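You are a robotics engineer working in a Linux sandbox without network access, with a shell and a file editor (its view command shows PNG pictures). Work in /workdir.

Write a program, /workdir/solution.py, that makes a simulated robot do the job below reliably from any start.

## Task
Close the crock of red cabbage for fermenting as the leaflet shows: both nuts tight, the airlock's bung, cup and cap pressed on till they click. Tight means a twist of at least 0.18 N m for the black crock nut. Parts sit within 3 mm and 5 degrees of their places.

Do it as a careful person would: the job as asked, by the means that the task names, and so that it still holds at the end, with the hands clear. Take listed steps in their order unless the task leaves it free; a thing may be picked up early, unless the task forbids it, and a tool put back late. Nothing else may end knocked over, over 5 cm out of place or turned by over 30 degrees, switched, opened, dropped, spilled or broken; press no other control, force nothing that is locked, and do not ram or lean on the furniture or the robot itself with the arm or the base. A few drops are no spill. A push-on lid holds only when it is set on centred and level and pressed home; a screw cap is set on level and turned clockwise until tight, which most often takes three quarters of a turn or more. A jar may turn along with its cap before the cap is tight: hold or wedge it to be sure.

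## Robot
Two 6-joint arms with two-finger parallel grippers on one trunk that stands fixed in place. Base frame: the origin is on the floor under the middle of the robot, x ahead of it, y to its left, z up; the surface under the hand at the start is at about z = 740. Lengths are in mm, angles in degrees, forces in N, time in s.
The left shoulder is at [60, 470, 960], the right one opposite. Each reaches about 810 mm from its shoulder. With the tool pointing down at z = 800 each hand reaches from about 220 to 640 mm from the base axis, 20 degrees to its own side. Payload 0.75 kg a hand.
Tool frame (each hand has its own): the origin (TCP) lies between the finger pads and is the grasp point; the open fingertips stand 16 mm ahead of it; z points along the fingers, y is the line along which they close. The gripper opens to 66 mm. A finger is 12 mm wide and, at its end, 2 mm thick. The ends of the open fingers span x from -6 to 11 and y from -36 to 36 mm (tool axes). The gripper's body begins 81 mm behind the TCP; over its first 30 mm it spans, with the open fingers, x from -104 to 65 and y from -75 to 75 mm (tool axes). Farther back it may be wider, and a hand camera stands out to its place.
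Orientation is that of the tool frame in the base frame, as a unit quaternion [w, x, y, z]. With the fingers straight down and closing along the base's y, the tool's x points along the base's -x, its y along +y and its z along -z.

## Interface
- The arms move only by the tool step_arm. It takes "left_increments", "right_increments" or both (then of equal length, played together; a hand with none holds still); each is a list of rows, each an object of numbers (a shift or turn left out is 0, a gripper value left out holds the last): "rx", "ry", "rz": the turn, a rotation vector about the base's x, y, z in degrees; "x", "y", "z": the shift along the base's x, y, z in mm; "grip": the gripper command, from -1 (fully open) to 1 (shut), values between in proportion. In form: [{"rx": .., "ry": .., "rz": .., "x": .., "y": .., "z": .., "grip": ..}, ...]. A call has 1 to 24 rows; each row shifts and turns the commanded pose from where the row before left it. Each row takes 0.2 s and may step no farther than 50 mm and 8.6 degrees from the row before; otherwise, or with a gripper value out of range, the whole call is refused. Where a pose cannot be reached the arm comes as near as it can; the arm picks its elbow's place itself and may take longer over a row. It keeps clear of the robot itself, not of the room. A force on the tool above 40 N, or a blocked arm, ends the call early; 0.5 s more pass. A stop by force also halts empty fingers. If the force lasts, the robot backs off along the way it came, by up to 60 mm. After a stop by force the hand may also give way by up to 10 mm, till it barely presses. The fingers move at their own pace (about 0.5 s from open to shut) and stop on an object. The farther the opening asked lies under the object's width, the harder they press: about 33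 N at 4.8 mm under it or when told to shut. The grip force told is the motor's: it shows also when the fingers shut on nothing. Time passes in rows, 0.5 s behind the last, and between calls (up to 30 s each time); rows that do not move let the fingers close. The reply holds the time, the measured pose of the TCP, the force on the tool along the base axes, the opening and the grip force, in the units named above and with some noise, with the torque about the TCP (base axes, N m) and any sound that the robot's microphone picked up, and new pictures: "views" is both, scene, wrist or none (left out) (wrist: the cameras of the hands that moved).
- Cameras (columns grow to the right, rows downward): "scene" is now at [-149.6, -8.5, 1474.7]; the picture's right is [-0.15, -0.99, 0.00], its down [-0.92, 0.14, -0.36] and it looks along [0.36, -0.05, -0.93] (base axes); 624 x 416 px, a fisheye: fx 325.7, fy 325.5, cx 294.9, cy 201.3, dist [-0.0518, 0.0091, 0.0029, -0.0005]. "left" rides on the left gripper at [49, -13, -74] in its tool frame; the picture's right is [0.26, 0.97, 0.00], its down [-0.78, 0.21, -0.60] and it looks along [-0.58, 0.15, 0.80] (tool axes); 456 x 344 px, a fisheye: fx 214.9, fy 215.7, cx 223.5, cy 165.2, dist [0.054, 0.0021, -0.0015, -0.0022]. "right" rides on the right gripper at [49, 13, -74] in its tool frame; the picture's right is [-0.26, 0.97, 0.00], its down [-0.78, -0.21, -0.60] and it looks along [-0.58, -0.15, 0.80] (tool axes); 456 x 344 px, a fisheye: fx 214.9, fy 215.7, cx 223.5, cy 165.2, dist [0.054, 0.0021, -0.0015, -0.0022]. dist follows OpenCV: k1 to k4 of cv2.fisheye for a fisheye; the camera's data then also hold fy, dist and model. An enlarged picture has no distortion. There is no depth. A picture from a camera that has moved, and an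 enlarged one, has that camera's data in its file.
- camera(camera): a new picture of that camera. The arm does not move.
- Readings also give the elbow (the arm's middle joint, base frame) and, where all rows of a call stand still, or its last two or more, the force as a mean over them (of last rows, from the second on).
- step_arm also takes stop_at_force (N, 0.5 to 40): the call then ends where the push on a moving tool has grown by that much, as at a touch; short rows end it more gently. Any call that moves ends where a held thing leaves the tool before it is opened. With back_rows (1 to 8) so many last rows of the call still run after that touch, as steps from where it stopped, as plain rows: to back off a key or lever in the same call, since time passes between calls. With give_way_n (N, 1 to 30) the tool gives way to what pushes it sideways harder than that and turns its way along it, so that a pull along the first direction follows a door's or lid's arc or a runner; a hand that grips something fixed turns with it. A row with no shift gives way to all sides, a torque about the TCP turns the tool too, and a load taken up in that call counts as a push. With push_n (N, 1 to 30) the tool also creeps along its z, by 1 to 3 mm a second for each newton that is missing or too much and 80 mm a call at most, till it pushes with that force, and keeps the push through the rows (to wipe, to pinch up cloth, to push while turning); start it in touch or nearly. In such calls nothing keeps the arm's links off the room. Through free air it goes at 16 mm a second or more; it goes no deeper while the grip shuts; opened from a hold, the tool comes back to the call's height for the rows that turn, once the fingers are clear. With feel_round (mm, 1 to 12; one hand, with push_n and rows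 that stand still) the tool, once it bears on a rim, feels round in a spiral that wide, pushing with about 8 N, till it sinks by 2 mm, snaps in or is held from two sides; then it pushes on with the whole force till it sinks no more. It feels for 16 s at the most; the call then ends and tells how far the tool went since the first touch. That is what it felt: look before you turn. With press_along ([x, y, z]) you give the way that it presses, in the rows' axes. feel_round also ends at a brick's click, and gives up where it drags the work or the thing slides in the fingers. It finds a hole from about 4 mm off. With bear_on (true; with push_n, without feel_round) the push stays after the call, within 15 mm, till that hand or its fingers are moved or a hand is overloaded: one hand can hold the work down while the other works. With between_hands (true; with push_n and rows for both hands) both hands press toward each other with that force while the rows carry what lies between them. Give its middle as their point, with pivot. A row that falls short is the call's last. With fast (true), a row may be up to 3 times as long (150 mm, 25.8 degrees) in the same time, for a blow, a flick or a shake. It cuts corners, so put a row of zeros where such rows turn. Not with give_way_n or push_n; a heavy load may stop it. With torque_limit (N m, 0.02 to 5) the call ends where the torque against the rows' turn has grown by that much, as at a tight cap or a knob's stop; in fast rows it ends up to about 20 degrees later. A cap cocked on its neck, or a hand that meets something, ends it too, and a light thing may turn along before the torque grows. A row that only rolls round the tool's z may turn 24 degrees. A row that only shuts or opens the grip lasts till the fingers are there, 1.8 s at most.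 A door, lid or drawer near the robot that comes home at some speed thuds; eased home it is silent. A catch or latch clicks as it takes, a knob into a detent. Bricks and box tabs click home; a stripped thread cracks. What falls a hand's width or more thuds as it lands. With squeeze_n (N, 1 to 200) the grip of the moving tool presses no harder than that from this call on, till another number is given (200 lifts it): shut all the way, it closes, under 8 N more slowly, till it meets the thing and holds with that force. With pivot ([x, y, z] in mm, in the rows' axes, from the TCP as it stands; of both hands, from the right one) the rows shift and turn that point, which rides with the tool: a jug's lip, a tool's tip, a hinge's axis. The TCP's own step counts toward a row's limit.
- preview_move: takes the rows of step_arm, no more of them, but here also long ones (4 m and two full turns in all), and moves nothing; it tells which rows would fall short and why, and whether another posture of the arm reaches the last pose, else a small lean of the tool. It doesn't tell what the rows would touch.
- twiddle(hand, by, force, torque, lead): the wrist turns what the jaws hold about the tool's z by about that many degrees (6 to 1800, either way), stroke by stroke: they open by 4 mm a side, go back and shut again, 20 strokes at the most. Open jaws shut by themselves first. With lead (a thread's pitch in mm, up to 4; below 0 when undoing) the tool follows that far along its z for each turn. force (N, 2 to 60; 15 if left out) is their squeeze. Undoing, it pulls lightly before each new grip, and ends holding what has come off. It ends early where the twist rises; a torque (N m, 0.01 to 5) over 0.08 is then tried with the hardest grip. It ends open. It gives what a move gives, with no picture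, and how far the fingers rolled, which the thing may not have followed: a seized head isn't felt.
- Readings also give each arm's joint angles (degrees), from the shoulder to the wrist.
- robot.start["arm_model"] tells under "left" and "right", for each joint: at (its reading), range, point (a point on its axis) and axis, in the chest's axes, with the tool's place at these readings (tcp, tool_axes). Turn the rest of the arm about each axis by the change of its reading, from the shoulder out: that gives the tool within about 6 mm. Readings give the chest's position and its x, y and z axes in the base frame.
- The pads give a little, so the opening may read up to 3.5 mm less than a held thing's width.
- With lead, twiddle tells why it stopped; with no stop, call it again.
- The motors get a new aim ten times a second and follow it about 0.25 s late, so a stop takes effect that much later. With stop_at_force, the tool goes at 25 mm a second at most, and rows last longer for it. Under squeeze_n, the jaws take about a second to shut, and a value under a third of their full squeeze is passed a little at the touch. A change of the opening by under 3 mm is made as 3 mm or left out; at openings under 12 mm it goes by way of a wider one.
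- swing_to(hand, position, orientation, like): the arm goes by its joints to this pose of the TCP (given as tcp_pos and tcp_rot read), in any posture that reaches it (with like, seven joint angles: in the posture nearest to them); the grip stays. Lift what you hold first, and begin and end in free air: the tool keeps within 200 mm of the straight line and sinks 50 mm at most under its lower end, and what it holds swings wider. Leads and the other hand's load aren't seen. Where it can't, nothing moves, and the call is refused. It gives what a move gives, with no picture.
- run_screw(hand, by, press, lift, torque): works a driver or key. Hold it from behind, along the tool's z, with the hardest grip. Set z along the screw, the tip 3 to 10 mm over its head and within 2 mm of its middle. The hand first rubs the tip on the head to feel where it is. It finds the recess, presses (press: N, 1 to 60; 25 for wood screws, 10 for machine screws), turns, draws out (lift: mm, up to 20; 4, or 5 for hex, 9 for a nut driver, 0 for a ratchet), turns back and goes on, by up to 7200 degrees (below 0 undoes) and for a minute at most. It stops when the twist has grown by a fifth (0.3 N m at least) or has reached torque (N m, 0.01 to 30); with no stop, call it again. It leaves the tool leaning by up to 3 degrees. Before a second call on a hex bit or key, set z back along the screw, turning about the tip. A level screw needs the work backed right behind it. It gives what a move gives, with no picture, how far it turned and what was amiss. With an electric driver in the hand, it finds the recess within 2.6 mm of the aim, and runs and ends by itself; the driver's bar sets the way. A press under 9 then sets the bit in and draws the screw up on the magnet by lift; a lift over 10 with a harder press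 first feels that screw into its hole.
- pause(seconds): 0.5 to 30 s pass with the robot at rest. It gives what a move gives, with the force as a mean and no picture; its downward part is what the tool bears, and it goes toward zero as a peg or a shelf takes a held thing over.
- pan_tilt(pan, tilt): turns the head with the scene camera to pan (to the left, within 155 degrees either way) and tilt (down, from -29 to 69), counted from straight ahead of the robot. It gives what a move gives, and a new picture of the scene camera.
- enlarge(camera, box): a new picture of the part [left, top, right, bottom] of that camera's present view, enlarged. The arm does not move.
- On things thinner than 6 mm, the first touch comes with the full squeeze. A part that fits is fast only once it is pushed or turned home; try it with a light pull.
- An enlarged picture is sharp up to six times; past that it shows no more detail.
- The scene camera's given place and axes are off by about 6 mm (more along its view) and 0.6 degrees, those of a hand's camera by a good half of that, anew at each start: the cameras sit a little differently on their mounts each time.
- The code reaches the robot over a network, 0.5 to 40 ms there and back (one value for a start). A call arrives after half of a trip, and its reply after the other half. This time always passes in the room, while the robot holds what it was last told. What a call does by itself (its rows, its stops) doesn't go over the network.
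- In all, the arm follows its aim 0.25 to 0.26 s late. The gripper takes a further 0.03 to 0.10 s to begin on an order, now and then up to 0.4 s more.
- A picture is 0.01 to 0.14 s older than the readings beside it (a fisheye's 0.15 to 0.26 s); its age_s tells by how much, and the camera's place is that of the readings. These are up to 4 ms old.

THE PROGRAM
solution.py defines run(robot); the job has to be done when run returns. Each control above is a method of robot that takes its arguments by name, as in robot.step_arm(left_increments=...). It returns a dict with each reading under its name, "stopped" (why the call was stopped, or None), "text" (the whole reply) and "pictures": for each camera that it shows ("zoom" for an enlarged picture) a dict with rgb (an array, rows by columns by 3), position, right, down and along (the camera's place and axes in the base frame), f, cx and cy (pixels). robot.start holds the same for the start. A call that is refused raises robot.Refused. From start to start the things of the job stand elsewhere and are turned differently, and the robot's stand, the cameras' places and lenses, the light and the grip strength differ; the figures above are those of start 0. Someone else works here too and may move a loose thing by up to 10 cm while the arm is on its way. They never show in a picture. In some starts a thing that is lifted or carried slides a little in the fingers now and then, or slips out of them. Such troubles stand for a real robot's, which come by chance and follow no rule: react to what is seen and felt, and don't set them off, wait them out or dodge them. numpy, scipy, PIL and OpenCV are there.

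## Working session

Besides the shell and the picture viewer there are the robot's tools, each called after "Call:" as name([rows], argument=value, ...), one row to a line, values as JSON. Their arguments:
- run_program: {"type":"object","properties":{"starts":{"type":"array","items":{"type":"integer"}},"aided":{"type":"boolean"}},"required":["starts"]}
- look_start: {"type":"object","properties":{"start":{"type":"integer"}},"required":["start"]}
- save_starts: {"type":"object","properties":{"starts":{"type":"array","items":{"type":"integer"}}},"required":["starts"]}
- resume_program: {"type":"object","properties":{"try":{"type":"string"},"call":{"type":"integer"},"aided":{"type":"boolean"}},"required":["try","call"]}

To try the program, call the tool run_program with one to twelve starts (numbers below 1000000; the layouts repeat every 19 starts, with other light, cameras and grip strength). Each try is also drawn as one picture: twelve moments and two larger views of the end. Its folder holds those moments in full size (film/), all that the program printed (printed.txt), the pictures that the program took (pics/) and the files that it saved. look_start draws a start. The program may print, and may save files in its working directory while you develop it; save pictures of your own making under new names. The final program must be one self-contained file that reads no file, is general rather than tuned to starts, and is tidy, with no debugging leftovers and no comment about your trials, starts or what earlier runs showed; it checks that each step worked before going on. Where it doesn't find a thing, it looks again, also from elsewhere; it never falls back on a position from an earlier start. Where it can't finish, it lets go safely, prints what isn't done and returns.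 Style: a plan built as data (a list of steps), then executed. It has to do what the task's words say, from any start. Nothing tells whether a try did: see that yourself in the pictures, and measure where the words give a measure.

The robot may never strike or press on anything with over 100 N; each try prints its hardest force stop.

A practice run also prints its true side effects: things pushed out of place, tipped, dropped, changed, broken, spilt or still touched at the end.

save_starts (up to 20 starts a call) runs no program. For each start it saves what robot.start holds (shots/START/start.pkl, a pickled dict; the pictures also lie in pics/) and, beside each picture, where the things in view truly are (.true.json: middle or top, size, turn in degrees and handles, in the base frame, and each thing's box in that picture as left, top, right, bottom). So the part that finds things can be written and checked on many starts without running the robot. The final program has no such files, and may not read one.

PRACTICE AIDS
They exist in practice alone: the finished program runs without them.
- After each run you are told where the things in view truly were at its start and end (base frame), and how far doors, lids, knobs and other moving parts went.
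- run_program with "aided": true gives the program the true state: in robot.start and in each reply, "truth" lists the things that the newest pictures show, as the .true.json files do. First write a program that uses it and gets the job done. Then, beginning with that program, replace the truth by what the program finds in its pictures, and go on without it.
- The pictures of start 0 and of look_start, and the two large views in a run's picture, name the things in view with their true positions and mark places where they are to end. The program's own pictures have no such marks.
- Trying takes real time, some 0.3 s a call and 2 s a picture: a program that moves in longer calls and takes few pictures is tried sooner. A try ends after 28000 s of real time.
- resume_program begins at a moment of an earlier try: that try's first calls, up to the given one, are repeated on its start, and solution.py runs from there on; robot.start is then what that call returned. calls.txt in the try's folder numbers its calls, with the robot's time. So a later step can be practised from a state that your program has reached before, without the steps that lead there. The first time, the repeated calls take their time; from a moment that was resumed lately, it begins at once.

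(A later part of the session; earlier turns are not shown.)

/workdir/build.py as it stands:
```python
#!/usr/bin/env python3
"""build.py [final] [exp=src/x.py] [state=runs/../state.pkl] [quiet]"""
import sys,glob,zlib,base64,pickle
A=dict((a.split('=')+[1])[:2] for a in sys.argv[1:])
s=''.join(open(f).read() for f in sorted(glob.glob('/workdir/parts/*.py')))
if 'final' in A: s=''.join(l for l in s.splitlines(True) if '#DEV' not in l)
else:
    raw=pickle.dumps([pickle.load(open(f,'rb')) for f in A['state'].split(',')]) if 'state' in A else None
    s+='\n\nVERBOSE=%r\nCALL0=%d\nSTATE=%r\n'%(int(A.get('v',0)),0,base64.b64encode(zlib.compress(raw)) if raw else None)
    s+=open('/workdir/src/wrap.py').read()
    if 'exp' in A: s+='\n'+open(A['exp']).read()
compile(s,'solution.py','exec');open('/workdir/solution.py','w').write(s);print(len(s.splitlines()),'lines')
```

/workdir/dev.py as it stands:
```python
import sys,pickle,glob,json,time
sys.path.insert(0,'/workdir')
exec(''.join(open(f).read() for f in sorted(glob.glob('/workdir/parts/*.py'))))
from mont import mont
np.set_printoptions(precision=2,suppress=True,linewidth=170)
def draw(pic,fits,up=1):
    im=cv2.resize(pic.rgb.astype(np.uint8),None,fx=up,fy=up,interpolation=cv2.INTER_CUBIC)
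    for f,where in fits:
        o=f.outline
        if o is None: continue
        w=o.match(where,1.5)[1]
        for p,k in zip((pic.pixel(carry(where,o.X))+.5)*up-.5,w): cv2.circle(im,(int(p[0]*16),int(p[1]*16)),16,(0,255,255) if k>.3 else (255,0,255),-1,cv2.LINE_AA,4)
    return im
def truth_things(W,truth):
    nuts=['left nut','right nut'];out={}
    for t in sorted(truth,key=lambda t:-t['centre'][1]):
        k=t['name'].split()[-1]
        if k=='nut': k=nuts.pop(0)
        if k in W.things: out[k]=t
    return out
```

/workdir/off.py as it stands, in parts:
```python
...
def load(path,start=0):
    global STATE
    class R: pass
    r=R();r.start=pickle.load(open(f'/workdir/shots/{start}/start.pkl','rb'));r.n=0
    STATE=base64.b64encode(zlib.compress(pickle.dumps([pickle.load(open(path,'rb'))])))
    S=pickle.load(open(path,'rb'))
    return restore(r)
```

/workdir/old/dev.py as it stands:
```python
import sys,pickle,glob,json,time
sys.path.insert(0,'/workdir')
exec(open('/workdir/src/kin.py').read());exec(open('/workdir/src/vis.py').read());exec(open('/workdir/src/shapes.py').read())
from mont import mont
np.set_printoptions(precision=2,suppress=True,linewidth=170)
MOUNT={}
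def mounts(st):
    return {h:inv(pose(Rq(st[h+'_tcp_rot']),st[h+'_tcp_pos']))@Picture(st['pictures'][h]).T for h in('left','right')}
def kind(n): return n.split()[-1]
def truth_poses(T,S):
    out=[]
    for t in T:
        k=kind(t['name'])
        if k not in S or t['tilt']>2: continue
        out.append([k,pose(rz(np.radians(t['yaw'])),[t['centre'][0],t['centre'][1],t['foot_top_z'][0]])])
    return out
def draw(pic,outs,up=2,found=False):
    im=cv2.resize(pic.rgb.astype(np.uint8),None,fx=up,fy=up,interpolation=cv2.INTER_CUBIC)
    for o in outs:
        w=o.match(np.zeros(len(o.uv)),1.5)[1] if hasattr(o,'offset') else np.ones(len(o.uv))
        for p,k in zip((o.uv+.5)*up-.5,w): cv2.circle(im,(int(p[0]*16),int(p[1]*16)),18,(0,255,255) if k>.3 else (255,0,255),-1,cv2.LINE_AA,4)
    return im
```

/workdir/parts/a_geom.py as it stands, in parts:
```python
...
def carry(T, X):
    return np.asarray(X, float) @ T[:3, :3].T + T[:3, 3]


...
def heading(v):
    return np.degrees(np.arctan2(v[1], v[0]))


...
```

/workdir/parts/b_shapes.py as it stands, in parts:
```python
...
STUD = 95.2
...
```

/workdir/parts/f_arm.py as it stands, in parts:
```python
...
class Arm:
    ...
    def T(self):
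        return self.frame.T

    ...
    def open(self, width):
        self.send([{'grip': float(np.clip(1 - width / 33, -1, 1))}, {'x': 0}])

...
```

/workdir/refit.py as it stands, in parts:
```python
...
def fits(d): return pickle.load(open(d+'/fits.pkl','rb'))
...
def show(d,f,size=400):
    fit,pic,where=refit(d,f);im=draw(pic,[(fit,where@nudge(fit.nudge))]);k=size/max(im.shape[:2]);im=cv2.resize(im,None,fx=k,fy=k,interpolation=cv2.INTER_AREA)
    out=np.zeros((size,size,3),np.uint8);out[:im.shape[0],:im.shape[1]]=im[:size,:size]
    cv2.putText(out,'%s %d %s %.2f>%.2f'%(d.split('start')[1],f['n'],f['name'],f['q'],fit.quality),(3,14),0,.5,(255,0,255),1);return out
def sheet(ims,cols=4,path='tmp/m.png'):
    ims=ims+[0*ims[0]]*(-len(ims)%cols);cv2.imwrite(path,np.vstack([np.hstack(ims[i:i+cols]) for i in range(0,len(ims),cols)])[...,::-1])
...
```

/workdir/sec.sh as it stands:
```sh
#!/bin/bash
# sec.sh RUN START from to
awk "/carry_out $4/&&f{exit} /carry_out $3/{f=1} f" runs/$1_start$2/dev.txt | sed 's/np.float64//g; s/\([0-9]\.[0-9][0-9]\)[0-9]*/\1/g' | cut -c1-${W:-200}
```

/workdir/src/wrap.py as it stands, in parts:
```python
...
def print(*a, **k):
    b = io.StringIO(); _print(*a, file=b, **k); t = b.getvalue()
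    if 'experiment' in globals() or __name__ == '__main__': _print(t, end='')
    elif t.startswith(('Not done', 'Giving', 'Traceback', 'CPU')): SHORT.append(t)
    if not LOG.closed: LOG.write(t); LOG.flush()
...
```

```bash
cd /workdir && python3 - <<'EOF'
import pickle
L=pickle.load(open('runs/041_start1007/log.pkl','rb'))
r=[l for l in L if l[0]==1293][0][3];print({k:v for k,v in r.items() if k not in('truth','text') and not k.startswith('left')});print([l for l in r['text'].split('\n') if 'reach' in l or 'allow' in l])
EOF
W=150 ./sec.sh 041 1003 'right nut' 'left nut' | grep -v -E "stroke|vs truth: crock.*press" | awk '/^>> [0-9]+ check/{n=$2;getline;printf "%s %s", n,$0;next} /^   v[0-9]/{printf " |%s", substr($0,10);next} /vs truth/{print "";next} {print}' | cut -c1-220 | head -64
```

```text
{'stopped': None, 't': 1651.5, 'right_tcp_pos': [311.8, -199.8, 1013.3], 'right_tcp_rot': [-0.375, -0.162, 0.91, -0.068], 'right_force': [0.0, -0.7, -5.9], 'right_ft_torque': [0.14, -0.18, -0.04], 'right_gripper_width': 20.9, 'right_grip_force': 33.0, 'right_joint angles': [39.7, 29.9, 0.0, 66.8, 16.7, 125.2, 23.9], 'right_elbow': [215.1, -341.1, 1190.0], 'right hand out of reach, approached as far as the arm can': 'row 16 (row 16: joint 5 at its end (1 is at the shoulder); short by 16.0 mm and 0.0 degrees)', "right joints allow a turn about the tool's z of": [150.0, -190.0], 'chest position': [-0.0, -0.1, 960.0], 'chest axes': [[1.0, 0.0, 0.0], [0.0, 1.0, 0.0], [0.0, 0.0, 1.0]], 'head pan, tilt': [0.0, 47.9]}
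['right hand out of reach, approached as far as the arm can: row 16 (row 16: joint 5 at its end (1 is at the shoulder); short by 16.0 mm and 0.0 degrees)', "right joints allow a turn about the tool's z of: [150.0, -190.0]"]
>> 528 carry_out right nut
>> 528 survey 
 |scene lea:0.82(6.1,0.1) CRO:0.53(2.2,2.0) cap:0.83(2.0,0.0) bun:0.60(2.0,0.0) rig:0.88(0.9,0.0) flo:0.68(0.8,0.1) cup:0.76(2.1,0.0) hol:0.70( |scene CRO:0.62(0.3,0.2) cro:0.48(0.4,0.1) pre:0.00 wei:0.00 gas:0.00 lid:0.
 |right rig:0.57(1.5,0.3) |right rig:0.68(0.4,0.0) |right rig:0.68(0.4,0.3)gripped right nut 28.2 28.0
 |right rig:0.66(0.9,0.2)
558 offset [ 3.01  0.74 60.47  0.58 -0.81  0.18] |scene rig:0.00 CRO:0.62(0.6,0.0) |right rig:0.62(0.1,0.1) |right CRO:0.66(0.8,0.2)
562 offset [ 0.15 -1.32 32.11 -0.04 -0.23  0.09] |scene rig:0.00 CRO:0.63(0.4,0.0) |right rig:0.43(0.2,0.1) |right CRO:0.63(0.1,0.2)
569 offset [-0.64  0.23 19.65  0.27 -0.41  0.03] |scene rig:0.00 CRO:0.61(0.9,0.0) |right rig:0.51(0.1,0.2) |right CRO:0.65(0.2,0.1)
586 offset [ 2.46  2.01 15.04  1.21 -0.82  0.08] |scene rig:0.00 CRO:0.62(0.0,0.0) |right rig:0.47(0.0,0.1) |right CRO:0.64(0.1,0.1)
591 offset [-0.4   0.54 53.64  0.42 -0.31 -0.07] |scene rig:0.00 CRO:0.62(0.9,0.0) |right rig:0.59(0.0,0.1) |right CRO:0.62(0.2,0.1)
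595 offset [ 1.28  1.13 39.34  0.07 -0.6   0.17] |scene rig:0.00 CRO:0.61(0.3,0.0) |right rig:0.43(0.1,0.0) |right CRO:0.59(0.4,0.1)
606 offset [ 0.67 -0.4  21.23 -0.02 -0.03  0.23] |scene rig:0.00 CRO:0.62(0.5,0.0) |right rig:0.53(0.1,0.1) |right CRO:0.65(0.3,0.1)
622 offset [ 0.61 -0.02 13.54  0.14 -0.34  0.26] |scene rig:0.00 CRO:0.62(0.1,0.0) |right rig:0.52(0.0,0.0) |right CRO:0.66(0.3,0.1)
627 offset [ 0.7  -0.71 53.28  0.07 -0.27 -0.12] |scene rig:0.00 CRO:0.62(0.8,0.0) |right rig:0.56(0.0,0.0) |right CRO:0.63(0.2,0.1)
631 offset [ 1.85  0.91 38.67  0.8  -0.62 -0.45] |scene rig:0.00 CRO:0.61(0.4,0.1) |right rig:0.45(0.1,0.1) |right CRO:0.58(0.3,0.1)
640 offset [-0.38  0.67 21.38  0.04  0.25  0.11] |scene rig:0.00 CRO:0.61(0.4,0.0) |right rig:0.57(0.0,0.1) |right CRO:0.62(0.2,0.0)
654 offset [ 0.74  0.02 13.84  0.12 -0.2  -0.03] |scene rig:0.00 CRO:0.61(0.2,0.0) |right rig:0.51(0.1,0.1) |right CRO:0.66(0.3,0.1)
659 offset [ 0.05  1.   55.35  0.3  -0.35  0.55] |scene rig:0.00 CRO:0.62(0.6,0.1) |right rig:0.62(0.2,0.1) |right CRO:0.64(0.5,0.1)
663 offset [ 3.34  0.96 40.52  0.49 -0.77 -0.35] |scene rig:0.00 CRO:0.62(0.5,0.1) |right rig:0.47(0.1,0.1) |right CRO:0.59(0.4,0.1)
674 offset [ 0.1   1.42 19.69  0.1   0.14  0.2 ] |scene rig:0.00 CRO:0.61(0.3,0.0) |right rig:0.51(0.1,0.1) |right CRO:0.66(0.7,0.1)
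688 offset [ 1.45  1.33 15.4   0.05 -0.04  0.11] |scene rig:0.00 CRO:0.63(0.1,0.0) |right rig:0.51(0.1,0.0) |right CRO:0.67(0.6,0.1)
693 offset [ 0.46  0.95 51.57  0.17 -0.08  0.15] |scene rig:0.00 CRO:0.62(0.6,0.1) |right rig:0.54(0.1,0.0) |right CRO:0.63(0.4,0.0)
697 offset [ 1.51 -0.4  36.54  0.16 -0.4  -0.38] |scene rig:0.00 CRO:0.62(0.3,0.1) |right rig:0.41 |right CRO:0.59(0.4,0.1)
706 offset [ 0.04  0.65 20.47 -0.04  0.1   0.08] |scene rig:0.00 CRO:0.61(0.4,0.0) |right rig:0.51(0.1,0.1) |right CRO:0.65(0.2,0.0)
720 offset [ 1.17  0.08 14.09  0.25 -0.16 -0.26] |scene rig:0.00 CRO:0.63(0.0,0.0) |right rig:0.51(0.0,0.1) |right CRO:0.64(0.4,0.0)
Trouble: the right nut does not go into its place
>> 725 recover 
>> 727 survey 
 |scene lea:0.82(5.9,0.1) CRO:0.56(1.5,0.0) cap:0.83(2.0,0.0) bun:0.60(2.1,0.0) flo:0.68(0.7,0.1) cup:0.76(2.2,0.0) hol:0.70(1.3,0.0) |scene CRO:0.64(0.4,0.1) cro:0.48(0.3,0.1) pre:0.00 wei:0.00 gas:0.00 lid:0.78(0.7,0.1
739 offset [ 0.36  0.64 35.54  0.24 -0.33 -0.11] |scene rig:0.00 CRO:0.64(0.5,0.0) |right rig:0.38 |right CRO:0.61(0.3,0.1)
747 offset [-0.39  0.89 20.29 -0.02 -0.14  0.38] |scene rig:0.00 CRO:0.63(0.5,0.0) |right rig:0.52(0.2,0.1) |right CRO:0.66(0.4,0.1)
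761 offset [ 1.33  0.48 14.08  0.57 -0.45  0.14] |scene rig:0.00 CRO:0.63(0.4,0.1) |right rig:0.51(0.1,0.1) |right CRO:0.66(0.3,0.1)
766 offset [ 0.27  1.11 53.21  0.21 -0.56 -0.04] |scene rig:0.00 CRO:0.63(0.6,0.1) |right rig:0.60(0.0,0.0) |right CRO:0.63(0.3,0.0)
770 offset [-0.02  1.78 40.23  0.36 -0.76  0.32] |scene rig:0.00 CRO:0.63(0.5,0.1) |right rig:0.44(0.1,0.1) |right CRO:0.57(0.5,0.1)
781 offset [ 0.37  0.06 20.47  0.09 -0.16  0.45] |scene rig:0.00 CRO:0.62(0.4,0.1) |right rig:0.53(0.1,0.1) |right CRO:0.66(0.4,0.0)
791 offset [ 0.68 -0.15 13.57  0.22 -0.06 -0.04] |scene rig:0.00 CRO:0.63(0.1,0.1) |right rig:0.54(0.2,0.1) |right CRO:0.67(0.2,0.1)
796 offset [ 2.87  1.71 54.24  0.32 -0.33  0.06] |scene rig:0.00 CRO:0.63(0.3,0.1) |right rig:0.59(0.0,0.1) |right CRO:0.64(0.3,0.1)
800 offset [ 3.31  2.02 41.48  0.84 -1.08  0.07] |scene rig:0.00 CRO:0.62(0.5,0.1) |right rig:0.42(0.1,0.1) |right CRO:0.58(0.5,0.1)
811 offset [ 0.19 -0.45 20.89 -0.07 -0.09 -0.  ] |scene rig:0.00 CRO:0.63(0.3,0.1) |right rig:0.51(0.1,0.1) |right CRO:0.64(0.3,0.1)
819 offset [ 1.34  0.82 14.15  0.18 -0.41 -0.06] |scene rig:0.00 CRO:0.63(0.4,0.1) |right rig:0.52(0.1,0.1) |right CRO:0.65(0.6,0.1)
824 offset [ 0.37 -0.06 54.77 -0.04 -0.01  0.05] |scene rig:0.00 CRO:0.63(0.7,0.1) |right rig:0.55(0.2,0.2) |right CRO:0.65(0.4,0.1)
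828 offset [ 1.82 -0.63 36.43  0.12 -0.31 -0.37] |scene rig:0.00 CRO:0.63(0.1,0.1) |right rig:0.43(0.0,0.2) |right CRO:0.59(0.4,0.2)
838 offset [ 0.8   0.99 21.26  0.29 -0.17 -0.04] |scene rig:0.00 CRO:0.63(0.3,0.1) |right rig:0.53(0.0,0.0) |right CRO:0.62(0.3,0.1)
854 offset [ 0.59  0.32 13.73  0.25 -0.38  0.08] |scene rig:0.00 CRO:0.63(0.1,0.1) |right rig:0.52(0.1,0.1) |right CRO:0.66(0.2,0.1)
859 offset [ 1.45 -0.41 54.41  0.01 -0.51  0.1 ] |scene rig:0.00 CRO:0.63(0.6,0.1) |right rig:0.59(0.1,0.2) |right CRO:0.64(1.1,0.1)
863 offset [ 1.61  0.08 37.44  0.22 -0.47 -0.14] |scene rig:0.00 CRO:0.62(0.6,0.1) |right rig:0.44(0.2,0.1) |right CRO:0.57(0.9,0.1)
872 offset [ 0.99 -0.45 21.54 -0.03 -0.16 -0.12] |scene rig:0.00 CRO:0.62(0.3,0.1) |right rig:0.52(0.1,0.1) |right CRO:0.67(0.2,0.1)
883 offset [-0.1   0.75 13.76  0.47  0.16  0.17] |scene rig:0.00 CRO:0.63(0.1,0.1) |right rig:0.52(0.0,0.1) |right CRO:0.65(0.3,0.1)
Trouble: the right nut does not go into its place
>> 888 recover 
>> 890 set_down right
 |right rig:0.69(1.5,1.2)laid right nut [309.51  47.18 740.1    0.31   0.2   84.92] [(0.69), (0.63)]
 |right rig:0.64(0.9,0.3)>> 905 survey 
 |scene lea:0.82(5.7,0.1) CRO:0.58(1.5,0.0) cap:0.83(2.0,0.0) bun:0.59(2.1,0.0) rig:0.87(1.0,0.1) flo:0.67(0.7,0.1) cup:0.76(2.2,0.0) hol:0.70( |scene CRO:0.64(0.5,0.1) cro:0.49(0.3,0.1) pre:0.00 wei:0.00 gas:0.00 lid:0.
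 |right rig:0.63(0.8,0.3) |right rig:0.68(0.7,0.1) |right rig:0.67(1.7,0.3)gripped right nut 28.2 27.6
 |right rig:0.77(2.8,0.3)
932 offset [ 0.54  0.62 56.41  0.28 -0.35 -0.35] |scene rig:0.00 CRO:0.63(0.3,0.1) |right rig:0.64(0.1,0.0) |right CRO:0.64(0.2,0.1)
936 offset [ 2.33  0.09 35.59  0.23 -0.35 -0.49] |scene rig:0.00 CRO:0.63(0.7,0.1) |right rig:0.43(0.1,0.1) |right CRO:0.57(0.5,0.2)
946 offset [-0.58  0.03 18.11  0.26 -0.08  0.23] |scene rig:0.00 CRO:0.63(0.6,0.1) |right rig:0.50(0.1,0.0) |right CRO:0.63(0.4,0.1)
961 offset [ 1.75  0.48 13.73  0.34 -0.52 -0.05] |scene rig:0.00 CRO:0.64(0.3,0.2) |right rig:0.52(0.1,0.1) |right CRO:0.63(0.6,0.1)
966 offset [ 0.89 -0.66 52.52  0.08 -0.34  0.16] |scene rig:0.00 CRO:0.64(0.3,0.3) |right rig:0.59(0.1,0.1) |right CRO:0.62(0.2,0.3)
970 offset [ 0.86  0.32 39.18  0.36 -0.19 -0.17] |scene rig:0.00 CRO:0.64(1.1,0.3) |right rig:0.45(0.1,0.1) |right CRO:0.59(0.2,0.2)
979 offset [-0.89 -0.18 20.33  0.04 -0.33  0.  ] |scene rig:0.00 CRO:0.64(0.2,0.2) |right rig:0.51(0.1,0.1) |right CRO:0.64(0.3,0.1)
995 offset [ 1.16  0.73 13.75  0.84 -0.8  -0.12] |scene rig:0.00 CRO:0.64(0.2,0.2) |right rig:0.49(0.0,0.0) |right CRO:0.60(0.3,0.1)
```

```bash
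cd /workdir && cat > tmp/l4.py <<'EOF'
from refit import *
d='runs/041_start1003';F=fits(d)
L=pickle.load(open(d+'/log.pkl','rb'))
def tr(n,name): return [t for l in L if l[0]==n for t in l[3].get('truth') or [] if name in t['name']]
for f in F:
    if f['name']=='crock' and f['cam']=='right' and 560<f['n']<1250:
        s=f['snap']['things'];o=inv(s['crock'][0])@s['right nut'][0]
        if o[2,3]<118.8+16 and s['right nut'][1] is None:
            t=min(tr(f['n'],'nut'),key=lambda t:t['centre'][1]);c=tr(f['n'],'cabbage crock')
            print(f['n'],'believed',(carry(s['right nut'][0],[0,0,9])-carry(s['crock'][0],[-STUD,0,118.8+9])).round(1),'crock',s['crock'][0][:2,3].round(1),round(heading(s['crock'][0][:3,0]),1),'true',t['centre'],c and (c[0]['centre'][:2],c[0]['yaw']))
print([t['centre'] for t in tr(1420,'nut')])
ims=[show(d,f,600) for f in F if f['n'] in(656,657,655) and f['name'] in('crock','right nut') and f['q']>0]
sheet(ims,3)
EOF
./py tmp/l4.py
```

```text
589 believed [ 2.3  1.9 15.1] crock [508.9  41.4] 103.3 true [533.0, -50.0, 882.0] ([509.0, 40.0], 103.0)
625 believed [ 0.5  0.1 13.5] crock [508.9  41.3] 103.3 true [531.0, -52.0, 881.0] ([509.0, 40.0], 103.0)
657 believed [ 0.8  0.  13.8] crock [508.9  41.3] 103.3 true [531.0, -51.0, 881.0] ([509.0, 40.0], 103.0)
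691 believed [ 1.6  1.6 15.5] crock [508.9  41.3] 103.3 true [532.0, -50.0, 883.0] ([509.0, 40.0], 103.0)
723 believed [ 1.3  0.1 14.1] crock [508.9  41.3] 103.3 true [532.0, -51.0, 881.0] ([509.0, 40.0], 103.0)
764 believed [ 1.3  0.6 14.1] crock [508.9  41.3] 103.3 true [532.0, -51.0, 881.0] ([509.0, 40.0], 103.0)
794 believed [ 0.7 -0.  13.7] crock [508.9  41.3] 103.3 true [531.0, -52.0, 881.0] ([509.0, 40.0], 103.0)
822 believed [ 1.4  1.  14.1] crock [509.   41.3] 103.3 true [532.0, -51.0, 882.0] ([509.0, 40.0], 103.0)
857 believed [ 0.6  0.3 13.7] crock [509.   41.3] 103.3 true [531.0, -51.0, 881.0] ([509.0, 40.0], 103.0)
886 believed [-0.1  0.9 13.9] crock [509.   41.3] 103.3 true [531.0, -51.0, 881.0] ([509.0, 40.0], 103.0)
964 believed [ 2.1  0.5 13.8] crock [508.9  41.3] 103.3 true [533.0, -51.0, 881.0] ([509.0, 40.0], 103.0)
998 believed [ 1.1  0.7 13.8] crock [509.   41.3] 103.4 true [532.0, -51.0, 881.0] ([509.0, 40.0], 103.0)
1035 believed [ 0.3  0.2 11.3] crock [509.   41.3] 103.4 true [532.0, -51.0, 879.0] ([509.0, 40.0], 103.0)
1068 believed [ 1.  -0.  12.9] crock [509.   41.3] 103.4 true [532.0, -51.0, 880.0] ([510.0, 41.0], 103.0)
1103 believed [ 0.8 -0.1 13.6] crock [509.1  41.3] 103.4 true [533.0, -51.0, 881.0] ([510.0, 41.0], 104.0)
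1146 believed [ 1.5  0.4 13.2] crock [509.1  41.2] 103.5 true [533.0, -51.0, 881.0] ([510.0, 41.0], 104.0)
1181 believed [ 0.4 -0.4  7.6] crock [509.2  41.2] 103.5 true [533.0, -51.0, 875.0] ([510.0, 41.0], 104.0)
[[487.0, 127.0, 870.0], [532.0, -58.0, 869.0]]
```

View /workdir/tmp/m.png

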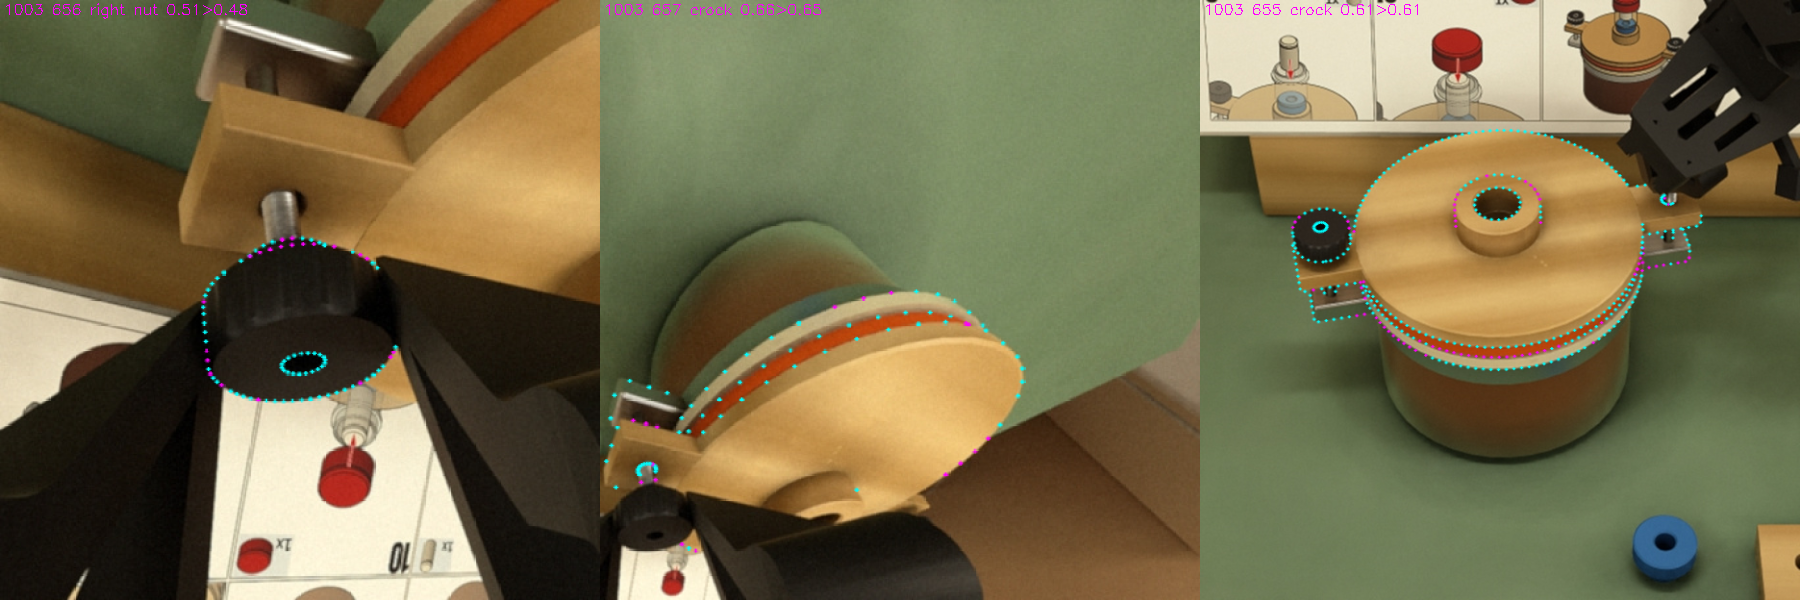

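```bash
cd /workdir && f() { W=170 ./sec.sh 041 $1 'bung' 'cup' | grep -v -E "stroke|vs truth: crock.*press" | awk '/^>> [0-9]+ check/{n=$2;getline;printf "%s %s", n,$0;next} /^   v[0-9]/{next} /vs truth/{print "";next} {print}' | cut -c1-130; }; f 1018 | sed -n '5,100p' | grep -v MOVED | awk '/press/{k++; if(k%2) next} {print}'; echo; echo 1019; f 1019 | tail -22
```

```text
1177 offset [-1.9  -2.   53.51 -0.54  0.32  0.38]
1181 offset [-2.6  -2.33 27.3  -0.48  0.46 -0.24]
1188 offset [-2.38  1.26 19.38  0.12  0.66 -0.3 ]
1205 offset [ 0.24  0.2   7.3   0.49 -0.63  0.13]
  press 1211 [ 0.94  0.51  7.36  0.58 -0.47  0.37] [1.1, 1.4, 0.2] 32.2
  press 1213 [ 0.92  0.39  7.15  0.55 -0.45 -0.04] [4.9, 5.9, 6.3] 32.2
  press 1215 [ 0.54  0.34  6.85  0.5  -0.32 -0.06] [9.1, 8.3, 12.6] 32.2
  press 1217 [-0.38 -0.19  6.06  0.25 -0.19  0.13] [8.8, 8.9, 15.4] 32.2
  press 1219 [-1.12 -1.05  5.36 -0.1   0.06  0.05] [9.6, 8.0, 17.3] 32.2
  press 1221 [-1.26 -1.77  4.06 -0.26  0.15 -0.02] [12.3, 12.2, 22.8] 31.9
  press 1223 [-1.34 -1.9   2.76 -0.3   0.25  0.  ] [5.4, 5.2, 29.3] 31.9
  press 1225 [-1.27 -1.53  0.56 -0.16  0.3  -0.06] [7.5, 5.8, 31.9] 31.9
   [1226 step_arm] stopped in row 1 (right hand): the force on the tool passed its limit at 40 N (the readings are from after the 
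laid bung [ -0.16  -0.13  17.95  -2.48  -4.41 -14.89] [(0.89), (0.93)]
Trouble: the bung has not clicked
>> 1232 recover 
>> 1235 survey 
>> 1241 pick right bung
gripped bung 32.8 32.9

1261 offset [ 3.84  1.38 57.78  0.59 -0.51  0.17]
1267 offset [-2.38 -0.64 30.47 -0.45  0.33 -0.17]
1276 offset [-1.06 -0.4  20.32 -0.53 -0.06 -0.01]
1291 offset [ 0.33  0.29  7.86  0.35 -0.32 -0.16]
  press 1297 [ 0.65  0.6   8.36  0.05 -0.37  0.12] [-1.9, -2.4, 0.0] 32.8
  press 1299 [ 0.54  0.25  8.56  0.14 -0.07 -0.05] [6.5, 4.6, 8.5] 32.8
  press 1301 [0.25 0.12 8.05 0.04 0.13 0.09] [3.9, 3.3, 11.5] 32.8
  press 1303 [-0.07  0.    7.76 -0.16  0.09 -0.14] [6.3, 2.7, 14.8] 32.8
  press 1305 [-1.39 -1.19  3.95 -0.45  0.49 -0.05] [10.2, 8.9, 19.4] 32.8
  press 1307 [-1.89 -1.53  3.55 -0.57  0.72  0.05] [8.2, 6.8, 22.9] 32.8
  press 1309 [-1.88 -1.26  2.04 -0.47  0.63 -0.18] [3.0, 2.2, 31.4] 32.8
  press 1311 [-1.47 -1.22 -0.46 -0.23  0.72 -0.21] [2.3, 2.3, 33.1] 32.8
laid bung [ -0.85   0.78  18.83  -2.89  -5.32 -35.3 ] [(0.87), (0.93)]
Trouble: the bung has not clicked
>> 1318 recover 
>> 1321 survey 
>> 1327 pick right bung
gripped bung 32.5 33.0

1349 offset [ 2.06  2.9  57.7   1.02 -0.79  0.15]
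1354 offset [ 0.57  0.45 31.29 -0.52  0.26  0.22]
1362 offset [-1.88  1.79 19.21 -0.63  0.7   0.1 ]
1380 offset [ 0.21  0.13  5.38 -0.51  0.46  0.03]
  press 1385 [ 1.34  0.36  5.66 -0.45  0.24  0.02] [3.8, 3.6, 5.7] 32.5
  press 1387 [ 0.93  0.18  5.77 -0.41  0.53 -0.07] [1.5, 1.8, 4.4] 32.5
  press 1389 [ 0.64  0.15  5.58 -0.47  0.62  0.04] [1.8, -0.6, 7.5] 32.5
  press 1391 [ 0.63  0.06  5.18 -0.74  0.64  0.1 ] [9.5, 8.5, 14.7] 32.5
  press 1393 [-0.38 -0.61  3.9  -0.95  0.94 -0.05] [12.6, 11.1, 18.8] 32.2
   [1394 step_arm] heard: snap
  press 1395 [-1.   -1.27  0.5  -1.26  1.1  -0.13] [8.2, 6.0, 23.3] 32.2
  press 1397 [-0.66 -0.97 -0.11 -1.12  1.    0.03] [6.5, 5.3, 27.3] 32.2
laid bung [ -1.16   0.74  16.99  -0.09  -1.45 -45.08] [(0.91), (0.93)]

1019
>> 1434 survey 
>> 1441 pick right bung
gripped bung 26.3 32.1

1462 offset [-2.13 -2.21 49.49 -0.44 -0.    0.03]
1466 offset [-1.1  -0.89 28.29 -0.04  0.13  0.26]
1472 offset [-1.27  0.06 20.73 -0.17  0.49 -0.14]
1494 offset [ 0.23  0.16  6.86 -0.11  0.32  0.27]
  press 1499 [ 1.09  0.99  6.46  0.12  0.33 -0.08] [2.8, 2.4, 8.3] 32.4
  press 1500 [ 0.99  0.89  6.36  0.12  0.33 -0.08] [-3.6, -4.3, 5.7] 32.4
  press 1501 [ 0.95  0.77  6.17 -0.12  0.23 -0.05] [-0.3, -1.1, 6.6] 32.4
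  press 1502 [ 0.84  0.44  5.98 -0.33  0.3  -0.25] [0.4, 1.4, 8.3] 32.4
  press 1503 [ 0.86  0.52  5.87 -0.39  0.24 -0.01] [10.6, 8.5, 12.2] 32.4
  press 1504 [ 0.34 -0.7   4.72 -0.76  0.45  0.4 ] [-0.8, 0.4, 10.7] 32.4
  press 1505 [ 0.05 -1.16  4.21 -0.67  0.6   0.35] [2.2, 2.8, 13.2] 32.0
  press 1506 [-0.04 -1.24  4.32 -0.61  0.82 -0.13] [1.2, 0.6, 15.4] 32.0
   [1507 step_arm] heard: snap
  press 1507 [-0.73 -1.41  0.63 -0.61  0.94 -0.2 ] [3.8, 4.6, 13.7] 32.0
  press 1508 [-0.67 -1.38  0.51 -0.73  1.02  0.01] [9.3, 8.2, 19.5] 32.0
  press 1509 [-0.56 -1.46  0.33 -0.92  0.82  0.03] [8.3, 6.3, 24.2] 32.0
  press 1510 [-0.47 -1.32  0.22 -0.84  0.82  0.21] [0.2, -0.6, 21.6] 32.0
laid bung [  0.71  -0.7   16.59   2.83  -0.45 160.32] [(0.90), (0.93)]
```

```bash
cd /workdir && cat > tmp/l5.py <<'EOF'
import pickle,glob,sys,re
for d in sorted(glob.glob('runs/03[89]_*')+glob.glob('runs/041_*')):
    txt=open(d+'/dev.txt').read();ev=[(int(m[1]),m[2]) for m in re.finditer(r'>> (\d+) (carry_out (?:bung|cup|float|cap)|tamp|withdraw)',txt)]
    sn=[(int(m[1]),'snap') for m in re.finditer(r'\[(\d+) step_arm\] heard: snap',txt)]
    if not sn: continue
    L=pickle.load(open(d+'/log.pkl','rb'));last=None
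    for l in L:
        for t in l[3].get('truth') or []:
            if 'bung' in t['name'] and l[0]>sn[0][0] and (t['tilt'],t['centre'][2])!=last: last=(t['tilt'],t['centre'][2]);ev.append((l[0],'t%d/%d'%(last[0],last[1]-870)))
    print(d[5:],' '.join(e[1].split()[-1] for e in sorted(ev+sn) if e[0]>=sn[0][0]))
EOF
python3 tmp/l5.py
```

```text
038_start1 snap t4/8 t3/8 t2/7 t1/7 cup t0/7 snap float cap t1/7 snap t2/7 tamp t1/7 withdraw
038_start2 snap t0/7 cup snap t1/7 t0/7 float cap t1/7 t0/7 snap t2/7 withdraw
038_start3 snap t2/7 t0/7 cup snap float cap snap t1/7 t0/7 withdraw
038_start4 snap t5/8 tamp t2/8 t3/8 t2/7 t1/7 cup t0/7 snap float cap t1/7 t0/7 snap withdraw
038_start6 snap t1/7 cup t0/7 snap t1/7 float t0/7 cap t1/7 snap t2/7 t2/8 withdraw
038_start7 snap t2/7 cup t1/7 t0/7 snap float cap snap t1/7 withdraw
038_start9 snap t1/7 t0/7 t1/7 t0/7 cup snap float cap snap t1/7 withdraw
039_start11 snap t2/7 t1/7 cup snap float cap t0/7 snap t2/7 withdraw
039_start14 snap t2/7 t1/7 t0/7 cup snap float cap snap t1/7 withdraw
039_start15 snap t4/8 tamp t1/7 t0/7 cup snap float cap snap t1/7 withdraw
039_start16 snap t2/7 cup t1/7 t0/7 snap t1/7 t2/7 float cap t1/7 snap t2/7 withdraw
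039_start17 snap t1/7 t0/7 cup snap float cap t1/7 t0/7 snap t2/7 t1/7 withdraw
039_start18 snap t3/8 t3/7 t2/7 cup t1/7 t2/7 t1/7 t2/7 t1/7 snap float withdraw
039_start23 snap t1/7 t0/7 cup snap float cap snap t1/7 t0/7 withdraw
039_start5 snap t1/7 cup t0/7 snap t1/7 float cap t0/7 snap t1/7 t2/7 t1/7 t2/7 withdraw
039_start8 snap t1/7 cup t0/7 snap t1/7 float cap t0/7 snap withdraw
041_start1000 snap t1/7 cup t0/7 snap float cap t1/7 snap withdraw
041_start1003 snap t3/8 t2/7 t0/7 t1/7 t0/7 cup snap float cap snap withdraw
041_start1004 snap t4/8 t2/7 cup t1/7 t0/7 snap t1/7 float withdraw
041_start1007 snap t3/8 cup t2/8 t2/7 t1/7 snap t2/7 float withdraw withdraw withdraw withdraw
041_start1008 snap t2/7 t1/7 t2/7 cup t1/7 t0/7 snap t1/7 float cap snap t2/7 withdraw
041_start1012 snap t2/8 cup t2/7 t1/7 snap t0/7 float cap t1/7 t0/7 snap withdraw
041_start1016 snap t1/7 cup t0/7 snap float cap snap t1/7 withdraw
041_start1018 snap t3/8 t2/7 cup t1/7 t0/7 snap t1/7 float cap snap t3/8 withdraw
041_start1019 snap t3/8 t3/7 t2/7 t2/8 cup t1/7 snap float cap t2/7 snap t1/7 t2/7 t1/7 t2/7 t3/8 withdraw
041_start13 snap t1/7 t0/7 cup snap float cap snap withdraw
041_start18 snap t1/7 cup t0/7 snap float cap snap t1/7 t4/8 tamp t3/8 withdraw
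```

```bash
cd /workdir && f() { W=250 ./sec.sh 041 $1 'cap' 'xxx' | grep -v -E "stroke|vs truth: crock.*press" | awk '/^>> [0-9]+ check/{n=$2;getline;printf "%s %s", n,$0;next} /^   v[0-9]/{next} {print}' | cut -c1-200| sed '/withdraw/,$d' | tail -n $2; }; f 18 20; echo; f 1018 14; echo; f 1019 13; echo; f 1003 12
```

```text
   vs truth: cap [0, -7, 1] t1/1 @[344.0, -268.0, 796.0] [785.0, 807.0]
1402 offset [ 0.51  0.56 49.96  0.13 -0.36 -0.02]   vs truth: cup [3, -7, 0] t0/0 @[518.0, 8.0, 904.0] [873.0, 935.0]; cap [3, -7, 0] t1/2 @[518.0, 8.0, 985.0] [974.0, 996.0]
1407 offset [-1.01 -0.41 29.53  0.1   0.12 -0.27]   vs truth: cup [3, -7, 0] t0/0 @[518.0, 8.0, 904.0] [873.0, 935.0]; cap [3, -6, 0] t0/1 @[516.0, 7.0, 965.0] [953.0, 976.0]
1416 offset [-0.26 -0.13 16.49  0.04 -0.28 -0.07]   vs truth: cup [3, -7, 0] t0/0 @[518.0, 8.0, 904.0] [873.0, 935.0]; cap [3, -6, 0] t1/2 @[517.0, 7.0, 952.0] [940.0, 963.0]
1429 offset [ 0.81  0.63  1.58  0.49 -0.91  0.32]   vs truth: cup [3, -7, 0] t0/0 @[518.0, 8.0, 904.0] [873.0, 935.0]; cap [3, -6, 0] t1/2 @[518.0, 8.0, 937.0] [925.0, 948.0]
  press 1434 [ 1.    0.71  1.4   0.59 -0.62 -0.15] [-1.3, -1.7, 2.3] 45.2
  press 1435 [ 0.47 -0.01  0.98  0.4  -0.43 -0.21] [0.3, 0.3, 4.3] 45.2
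  press 1436 [ 0.05 -0.17  0.73  0.25 -0.39  0.14] [2.1, 1.3, 7.1] 45.2
  press 1437 [-0.07 -0.4   0.61  0.21 -0.28  0.14] [11.3, 11.3, 13.1] 45.2
   [1438 step_arm] heard: snap
  press 1438 [-0.1  -0.55  0.2   0.35 -0.23  0.08] [12.3, 11.3, 14.9] 45.2
  press 1439 [-0.32 -0.79  0.19  0.34 -0.09 -0.05] [0.8, 0.3, 10.7] 45.2
  press 1440 [-0.43 -0.79  0.19  0.34 -0.09 -0.05] [5.5, 5.6, 17.0] 45.2
  press 1441 [-0.43 -0.69  0.09  0.34 -0.09 -0.05] [4.6, 3.5, 17.3] 45.2
   MOVED float [519.0, 7.0, 920.0] -> [513.0, 11.0, 921.0] between 1442 and 1443
laid cap [-1.36  0.96 54.04 -1.51  3.03  4.92] [(0.80), (0.81)]
>> 1447 tamp right cap
  press 1461 [ 1.19 -1.04  2.64  1.49 -1.47 -0.02] [9.3, 7.7, 11.2] 0.0
  press 1462 [ 0.63 -1.69  2.33  1.26 -1.28  0.02] [2.4, -0.3, 8.3] 0.0
  press 1463 [ 0.14 -1.91  2.5   1.32 -1.14  0.06] [4.2, 1.1, 12.5] 0.0

>> 1553 survey 
>> 1558 pick right cap
gripped cap 44.7 33.2
   vs truth: cap [3, -1, 1] t0/0 @[378.0, -309.0, 792.0] [782.0, 803.0]
1580 offset [-2.95 -1.23 47.07 -0.62  1.43  0.08]   vs truth: cup [4, 0, 0] t1/1 @[521.0, -33.0, 904.0] [873.0, 936.0]; cap [3, 0, 2] t1/1 @[519.0, -35.0, 981.0] [970.0, 992.0]
1585 offset [-2.33 -0.49 23.97 -0.06  0.48  0.4 ]   vs truth: cup [4, 0, 0] t1/1 @[521.0, -33.0, 904.0] [873.0, 936.0]; cap [3, 0, 2] t1/1 @[519.0, -34.0, 958.0] [947.0, 969.0]
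1594 offset [-0.07 -1.15 17.22 -0.19 -0.22  0.  ]   vs truth: cup [4, 0, 0] t1/1 @[521.0, -33.0, 904.0] [873.0, 936.0]; cap [4, 0, 1] t1/2 @[521.0, -35.0, 952.0] [940.0, 963.0]
   [1616 step_arm] heard: snap
1617 offset [-0.74 -0.08  1.1   0.76 -0.29 -0.43]   vs truth: cup [4, 0, 0] t1/1 @[521.0, -33.0, 904.0] [873.0, 936.0]; cap [3, 0, 1] t2/2 @[521.0, -34.0, 936.0] [925.0, 947.0]
  press 1622 [-1.15  1.24  1.09  0.64 -0.34 -0.35] [6.4, 3.1, 3.9] 44.7
  press 1623 [-1.21  1.34  0.98  0.62 -0.6  -0.09] [-1.7, -1.2, 7.2] 44.7
  press 1624 [-1.44  1.54  1.01  0.41 -0.76 -0.08] [4.1, 3.1, 10.4] 44.7
   MOVED float [520.0, -33.0, 920.0] -> [526.0, -34.0, 921.0] between 1625 and 1626
laid cap [  1.85   1.93  54.15   0.05  -2.66 155.11] [(0.94), (0.95)]

>> 1669 survey 
>> 1674 pick right cap
gripped cap 45.4 32.3
   vs truth: cap [-5, -14, 2] t1/1 @[434.0, -318.0, 795.0] [784.0, 806.0]
1697 offset [-2.32 -1.72 46.62  0.42  0.17  0.66]   vs truth: cup [-2, -13, 0] t1/1 @[571.0, -32.0, 904.0] [873.0, 936.0]; cap [-1, -12, 0] t1/2 @[567.0, -35.0, 982.0] [970.0, 994.0]
1702 offset [-1.44 -0.75 32.02  0.61 -0.19  0.26]   vs truth: cup [-2, -13, 0] t1/1 @[571.0, -32.0, 904.0] [873.0, 936.0]; cap [-1, -13, 1] t1/3 @[568.0, -33.0, 967.0] [955.0, 979.0]
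1713 offset [-0.77 -0.6  16.39  0.15 -0.48  0.01]   vs truth: cup [-2, -13, 0] t1/1 @[571.0, -32.0, 904.0] [873.0, 936.0]; cap [-1, -13, 0] t1/3 @[569.0, -33.0, 952.0] [940.0, 964.0]
   [1726 step_arm] heard: snap
1729 offset [ 0.22 -0.01  0.72  0.46 -0.53  0.22]   vs truth: cup [-1, -13, 0] t1/1 @[570.0, -32.0, 904.0] [873.0, 936.0]; cap [-1, -12, 0] t2/2 @[570.0, -33.0, 936.0] [925.0, 947.0]
  press 1734 [ 1.04  0.56  0.93  0.5  -0.47  0.18] [1.7, 2.1, 2.2] 44.6
  press 1735 [ 0.03 -0.32  1.1   0.09 -0.11  0.21] [-6.1, -4.8, 0.1] 44.6
  press 1736 [-0.3  -0.48  1.12 -0.06  0.03 -0.24] [-2.8, -2.2, 5.7] 44.6
laid cap [   1.     -1.58   53.3     0.05    0.2  -170.02] [(0.80), (0.81)]

>> 2001 pick right cap
gripped cap 44.9 27.9
   vs truth: cap [1, -1, 1] t1/1 @[351.0, -299.0, 797.0] [786.0, 808.0]
2022 offset [ 1.14 -0.08 42.16 -0.2   0.29  0.2 ]   vs truth: cup [0, 1, 0] t0/0 @[509.0, 31.0, 904.0] [873.0, 935.0]; cap [1, 1, 0] t0/0 @[509.0, 31.0, 977.0] [967.0, 988.0]
2027 offset [-1.38  0.32 26.59 -0.08 -0.16 -0.01]   vs truth: cup [0, 1, 0] t0/0 @[509.0, 31.0, 904.0] [873.0, 935.0]; cap [1, 0, 0] t0/1 @[507.0, 32.0, 962.0] [951.0, 973.0]
2039 offset [ 0.13 -0.23 17.1   0.96 -0.77  0.08]   vs truth: cup [0, 1, 0] t0/0 @[509.0, 31.0, 904.0] [873.0, 935.0]; cap [1, 1, 0] t1/2 @[508.0, 31.0, 952.0] [941.0, 964.0]
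   [2057 step_arm] heard: snap
2059 offset [ 0.82  0.89  0.44  2.22 -1.6  -0.08]   vs truth: cup [0, 0, 0] t0/0 @[509.0, 32.0, 904.0] [873.0, 935.0]; cap [1, 1, 0] t3/0 @[509.0, 32.0, 936.0] [925.0, 946.0]
  press 2064 [ 0.33  0.91  1.23  2.05 -1.37 -0.06] [-0.1, -2.1, -1.2] 44.9
  press 2065 [ 0.23  0.71  1.26  2.04 -1.32  0.22] [5.5, 5.6, 4.8] 44.9
  press 2066 [-0.01  0.48  1.    1.87 -1.33  0.01] [8.9, 8.8, 7.2] 44.9
laid cap [   0.86    0.26   52.65   -0.78    1.41 -175.19] [(0.74), (0.78)]
```

```bash
cd /workdir && cat > tmp/l5.py <<'EOF'
import pickle,glob,sys,re
for s,a,b in((18,1440,1446),(1018,1623,1629),(1019,1735,1741)):
    L=pickle.load(open('runs/041_start%d/log.pkl'%s,'rb'))
    for l in L:
        if a<=l[0]<=b and 'right_tcp_pos' in l[3]:
            r=l[3];T={t['name'].split()[-1]:t for t in r.get('truth') or []}
            rows=l[2].get('right_increments',[])
            print(s,l[0],len(rows),{k:round(sum(x.get(k,0) for x in rows),1) for k in('x','y','z','rx','ry','grip')},r['right_tcp_pos'],r['right_force'],r['right_gripper_width'],[(k,T[k]['centre'],T[k]['tilt']) for k in('cap','float') if k in T])
EOF
python3 tmp/l5.py
```

```text
18 1440 1 {'x': -1.0, 'y': -0.5, 'z': -6.2, 'rx': -0.5, 'ry': 0.4, 'grip': 0} [516.7, -2.6, 946.3] [5.5, 5.6, 17.0] 45.2 [('cap', [517.0, 7.0, 936.0], 1), ('float', [519.0, 7.0, 920.0], 1)]
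18 1441 1 {'x': -0.9, 'y': -0.5, 'z': -6.1, 'rx': -0.5, 'ry': 0.4, 'grip': 0} [516.7, -2.5, 946.2] [4.6, 3.5, 17.3] 45.2 [('cap', [517.0, 7.0, 936.0], 1), ('float', [519.0, 7.0, 920.0], 1)]
18 1442 3 {'x': 8.2, 'y': 4.4, 'z': 52.0, 'rx': 4.2, 'ry': -4.4, 'grip': 0} [516.8, -2.8, 946.5] [-3.9, -4.0, -4.0] 45.2 [('cap', [517.0, 7.0, 936.0], 1), ('float', [519.0, 7.0, 920.0], 1)]
18 1443 2 {'x': 0, 'y': 0, 'z': 0, 'rx': 0, 'ry': 0, 'grip': -1.0} [517.6, -4.5, 945.5] [-3.3, -3.2, -0.4] 66.0 [('cap', [514.0, 10.0, 937.0], 4), ('float', [513.0, 11.0, 921.0], 4)]
18 1444 6 {'x': -1.2, 'y': -1.3, 'z': 38.2, 'rx': 1.2, 'ry': -0.5, 'grip': 0} [515.0, -4.4, 965.2] [0.2, -0.3, -5.4] 66.0 [('cap', [514.0, 10.0, 937.0], 4), ('float', [513.0, 11.0, 921.0], 4)]
18 1446 8 {'x': -2.2, 'y': -2.8, 'z': 39.9, 'rx': -0.0, 'ry': 0.1, 'grip': 0} [514.5, -5.3, 1004.6] [-1.6, -0.5, -6.1] 66.0 [('cap', [514.0, 10.0, 937.0], 4), ('float', [513.0, 11.0, 921.0], 4)]
1018 1623 1 {'x': 0.1, 'y': -1.8, 'z': -6.2, 'rx': -0.8, 'ry': 0.2, 'grip': 0} [518.1, -40.1, 944.5] [-1.7, -1.2, 7.2] 44.7 [('cap', [521.0, -34.0, 936.0], 2), ('float', [520.0, -33.0, 920.0], 2)]
1018 1624 1 {'x': 0.1, 'y': -1.9, 'z': -6.2, 'rx': -0.7, 'ry': 0.3, 'grip': 0} [517.8, -39.8, 944.6] [4.1, 3.1, 10.4] 44.7 [('cap', [520.0, -33.0, 936.0], 2), ('float', [520.0, -33.0, 920.0], 2)]
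1018 1625 2 {'x': -0.9, 'y': 4.9, 'z': 18.6, 'rx': 2.0, 'ry': -0.9, 'grip': 0} [517.6, -39.7, 944.9] [2.9, 0.4, 2.3] 44.7 [('cap', [520.0, -33.0, 936.0], 2), ('float', [520.0, -33.0, 920.0], 1)]
1018 1626 2 {'x': 0, 'y': 0, 'z': 0, 'rx': 0, 'ry': 0, 'grip': -1.0} [515.5, -38.2, 943.7] [6.9, 5.4, 1.8] 65.8 [('cap', [525.0, -34.0, 937.0], 3), ('float', [526.0, -34.0, 921.0], 3)]
1018 1627 6 {'x': -2.0, 'y': 0.4, 'z': 37.5, 'rx': 0.9, 'ry': -1.0, 'grip': 0} [514.7, -38.8, 962.7] [1.3, 0.3, -5.7] 65.8 [('cap', [525.0, -34.0, 937.0], 3), ('float', [526.0, -34.0, 921.0], 3)]
1018 1629 8 {'x': -2.6, 'y': -1.2, 'z': 39.8, 'rx': 0.2, 'ry': 0.0, 'grip': 0} [513.4, -37.9, 1002.5] [0.5, 1.0, -4.2] 65.8 [('cap', [525.0, -34.0, 937.0], 3), ('float', [526.0, -34.0, 921.0], 3)]
1019 1735 1 {'x': -1.6, 'y': -1.1, 'z': -7.4, 'rx': -0.7, 'ry': 0.8, 'grip': 0} [569.6, -37.3, 944.8] [-6.1, -4.8, 0.1] 44.6 [('cap', [569.0, -33.0, 936.0], 2), ('float', [569.0, -35.0, 920.0], 2)]
1019 1736 1 {'x': -1.0, 'y': -0.6, 'z': -6.7, 'rx': -0.5, 'ry': 0.6, 'grip': 0} [569.3, -37.4, 944.8] [-2.8, -2.2, 5.7] 44.6 [('cap', [569.0, -33.0, 936.0], 3), ('float', [568.0, -35.0, 921.0], 3)]
1019 1737 2 {'x': 2.1, 'y': 1.7, 'z': 21.5, 'rx': 1.1, 'ry': -1.7, 'grip': 0} [568.2, -37.4, 944.9] [2.3, 2.1, 0.6] 44.6 [('cap', [568.0, -34.0, 936.0], 3), ('float', [568.0, -35.0, 921.0], 4)]
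1019 1738 2 {'x': 0, 'y': 0, 'z': 0, 'rx': 0, 'ry': 0, 'grip': -1.0} [568.5, -37.7, 944.7] [4.1, 3.7, 1.1] 65.9 [('cap', [568.0, -34.0, 936.0], 3), ('float', [568.0, -35.0, 921.0], 3)]
1019 1739 6 {'x': -1.4, 'y': -0.9, 'z': 39.2, 'rx': 0.4, 'ry': -0.7, 'grip': 0} [566.9, -38.8, 959.9] [1.0, 0.4, -5.3] 65.9 [('cap', [568.0, -34.0, 936.0], 3), ('float', [568.0, -35.0, 921.0], 3)]
1019 1741 8 {'x': -2.9, 'y': -2.0, 'z': 39.6, 'rx': -0.1, 'ry': -0.1, 'grip': 0} [567.3, -38.2, 1003.2] [8.0, 6.5, -0.8] 65.9 [('cap', [568.0, -34.0, 936.0], 3), ('float', [568.0, -35.0, 921.0], 3)]
```

```bash
cd /workdir && cat > src/x1.py <<'EOF'
def experiment(robot):
    def go(w):
        r = robot.step_arm(right_increments=[{'grip': 1 - w / 33}, {'x': 0}])
        T = {t['name'].split()[-1]: t for t in r.get('truth') or []}
        print(w, r['right_tcp_pos'], r['right_force'], r['right_gripper_width'], r['right_grip_force'], [(k, T[k]['centre'], T[k]['tilt']) for k in ('cap', 'bung') if k in T])
    for w in (42, 46, 49.5, 53, 57, 66): go(w)
EOF
python3 build.py exp=src/x1.py; sed -n '1440,1446p' runs/041_start18/calls.txt
```

```text
1969 lines
1440 1679.1 s step_arm
1441 1679.8 s step_arm
1442 1680.9 s step_arm
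1443 1682.4 s step_arm
1444 1684.2 s step_arm
1445 1684.2 s enlarge
1446 1686.4 s step_arm
```

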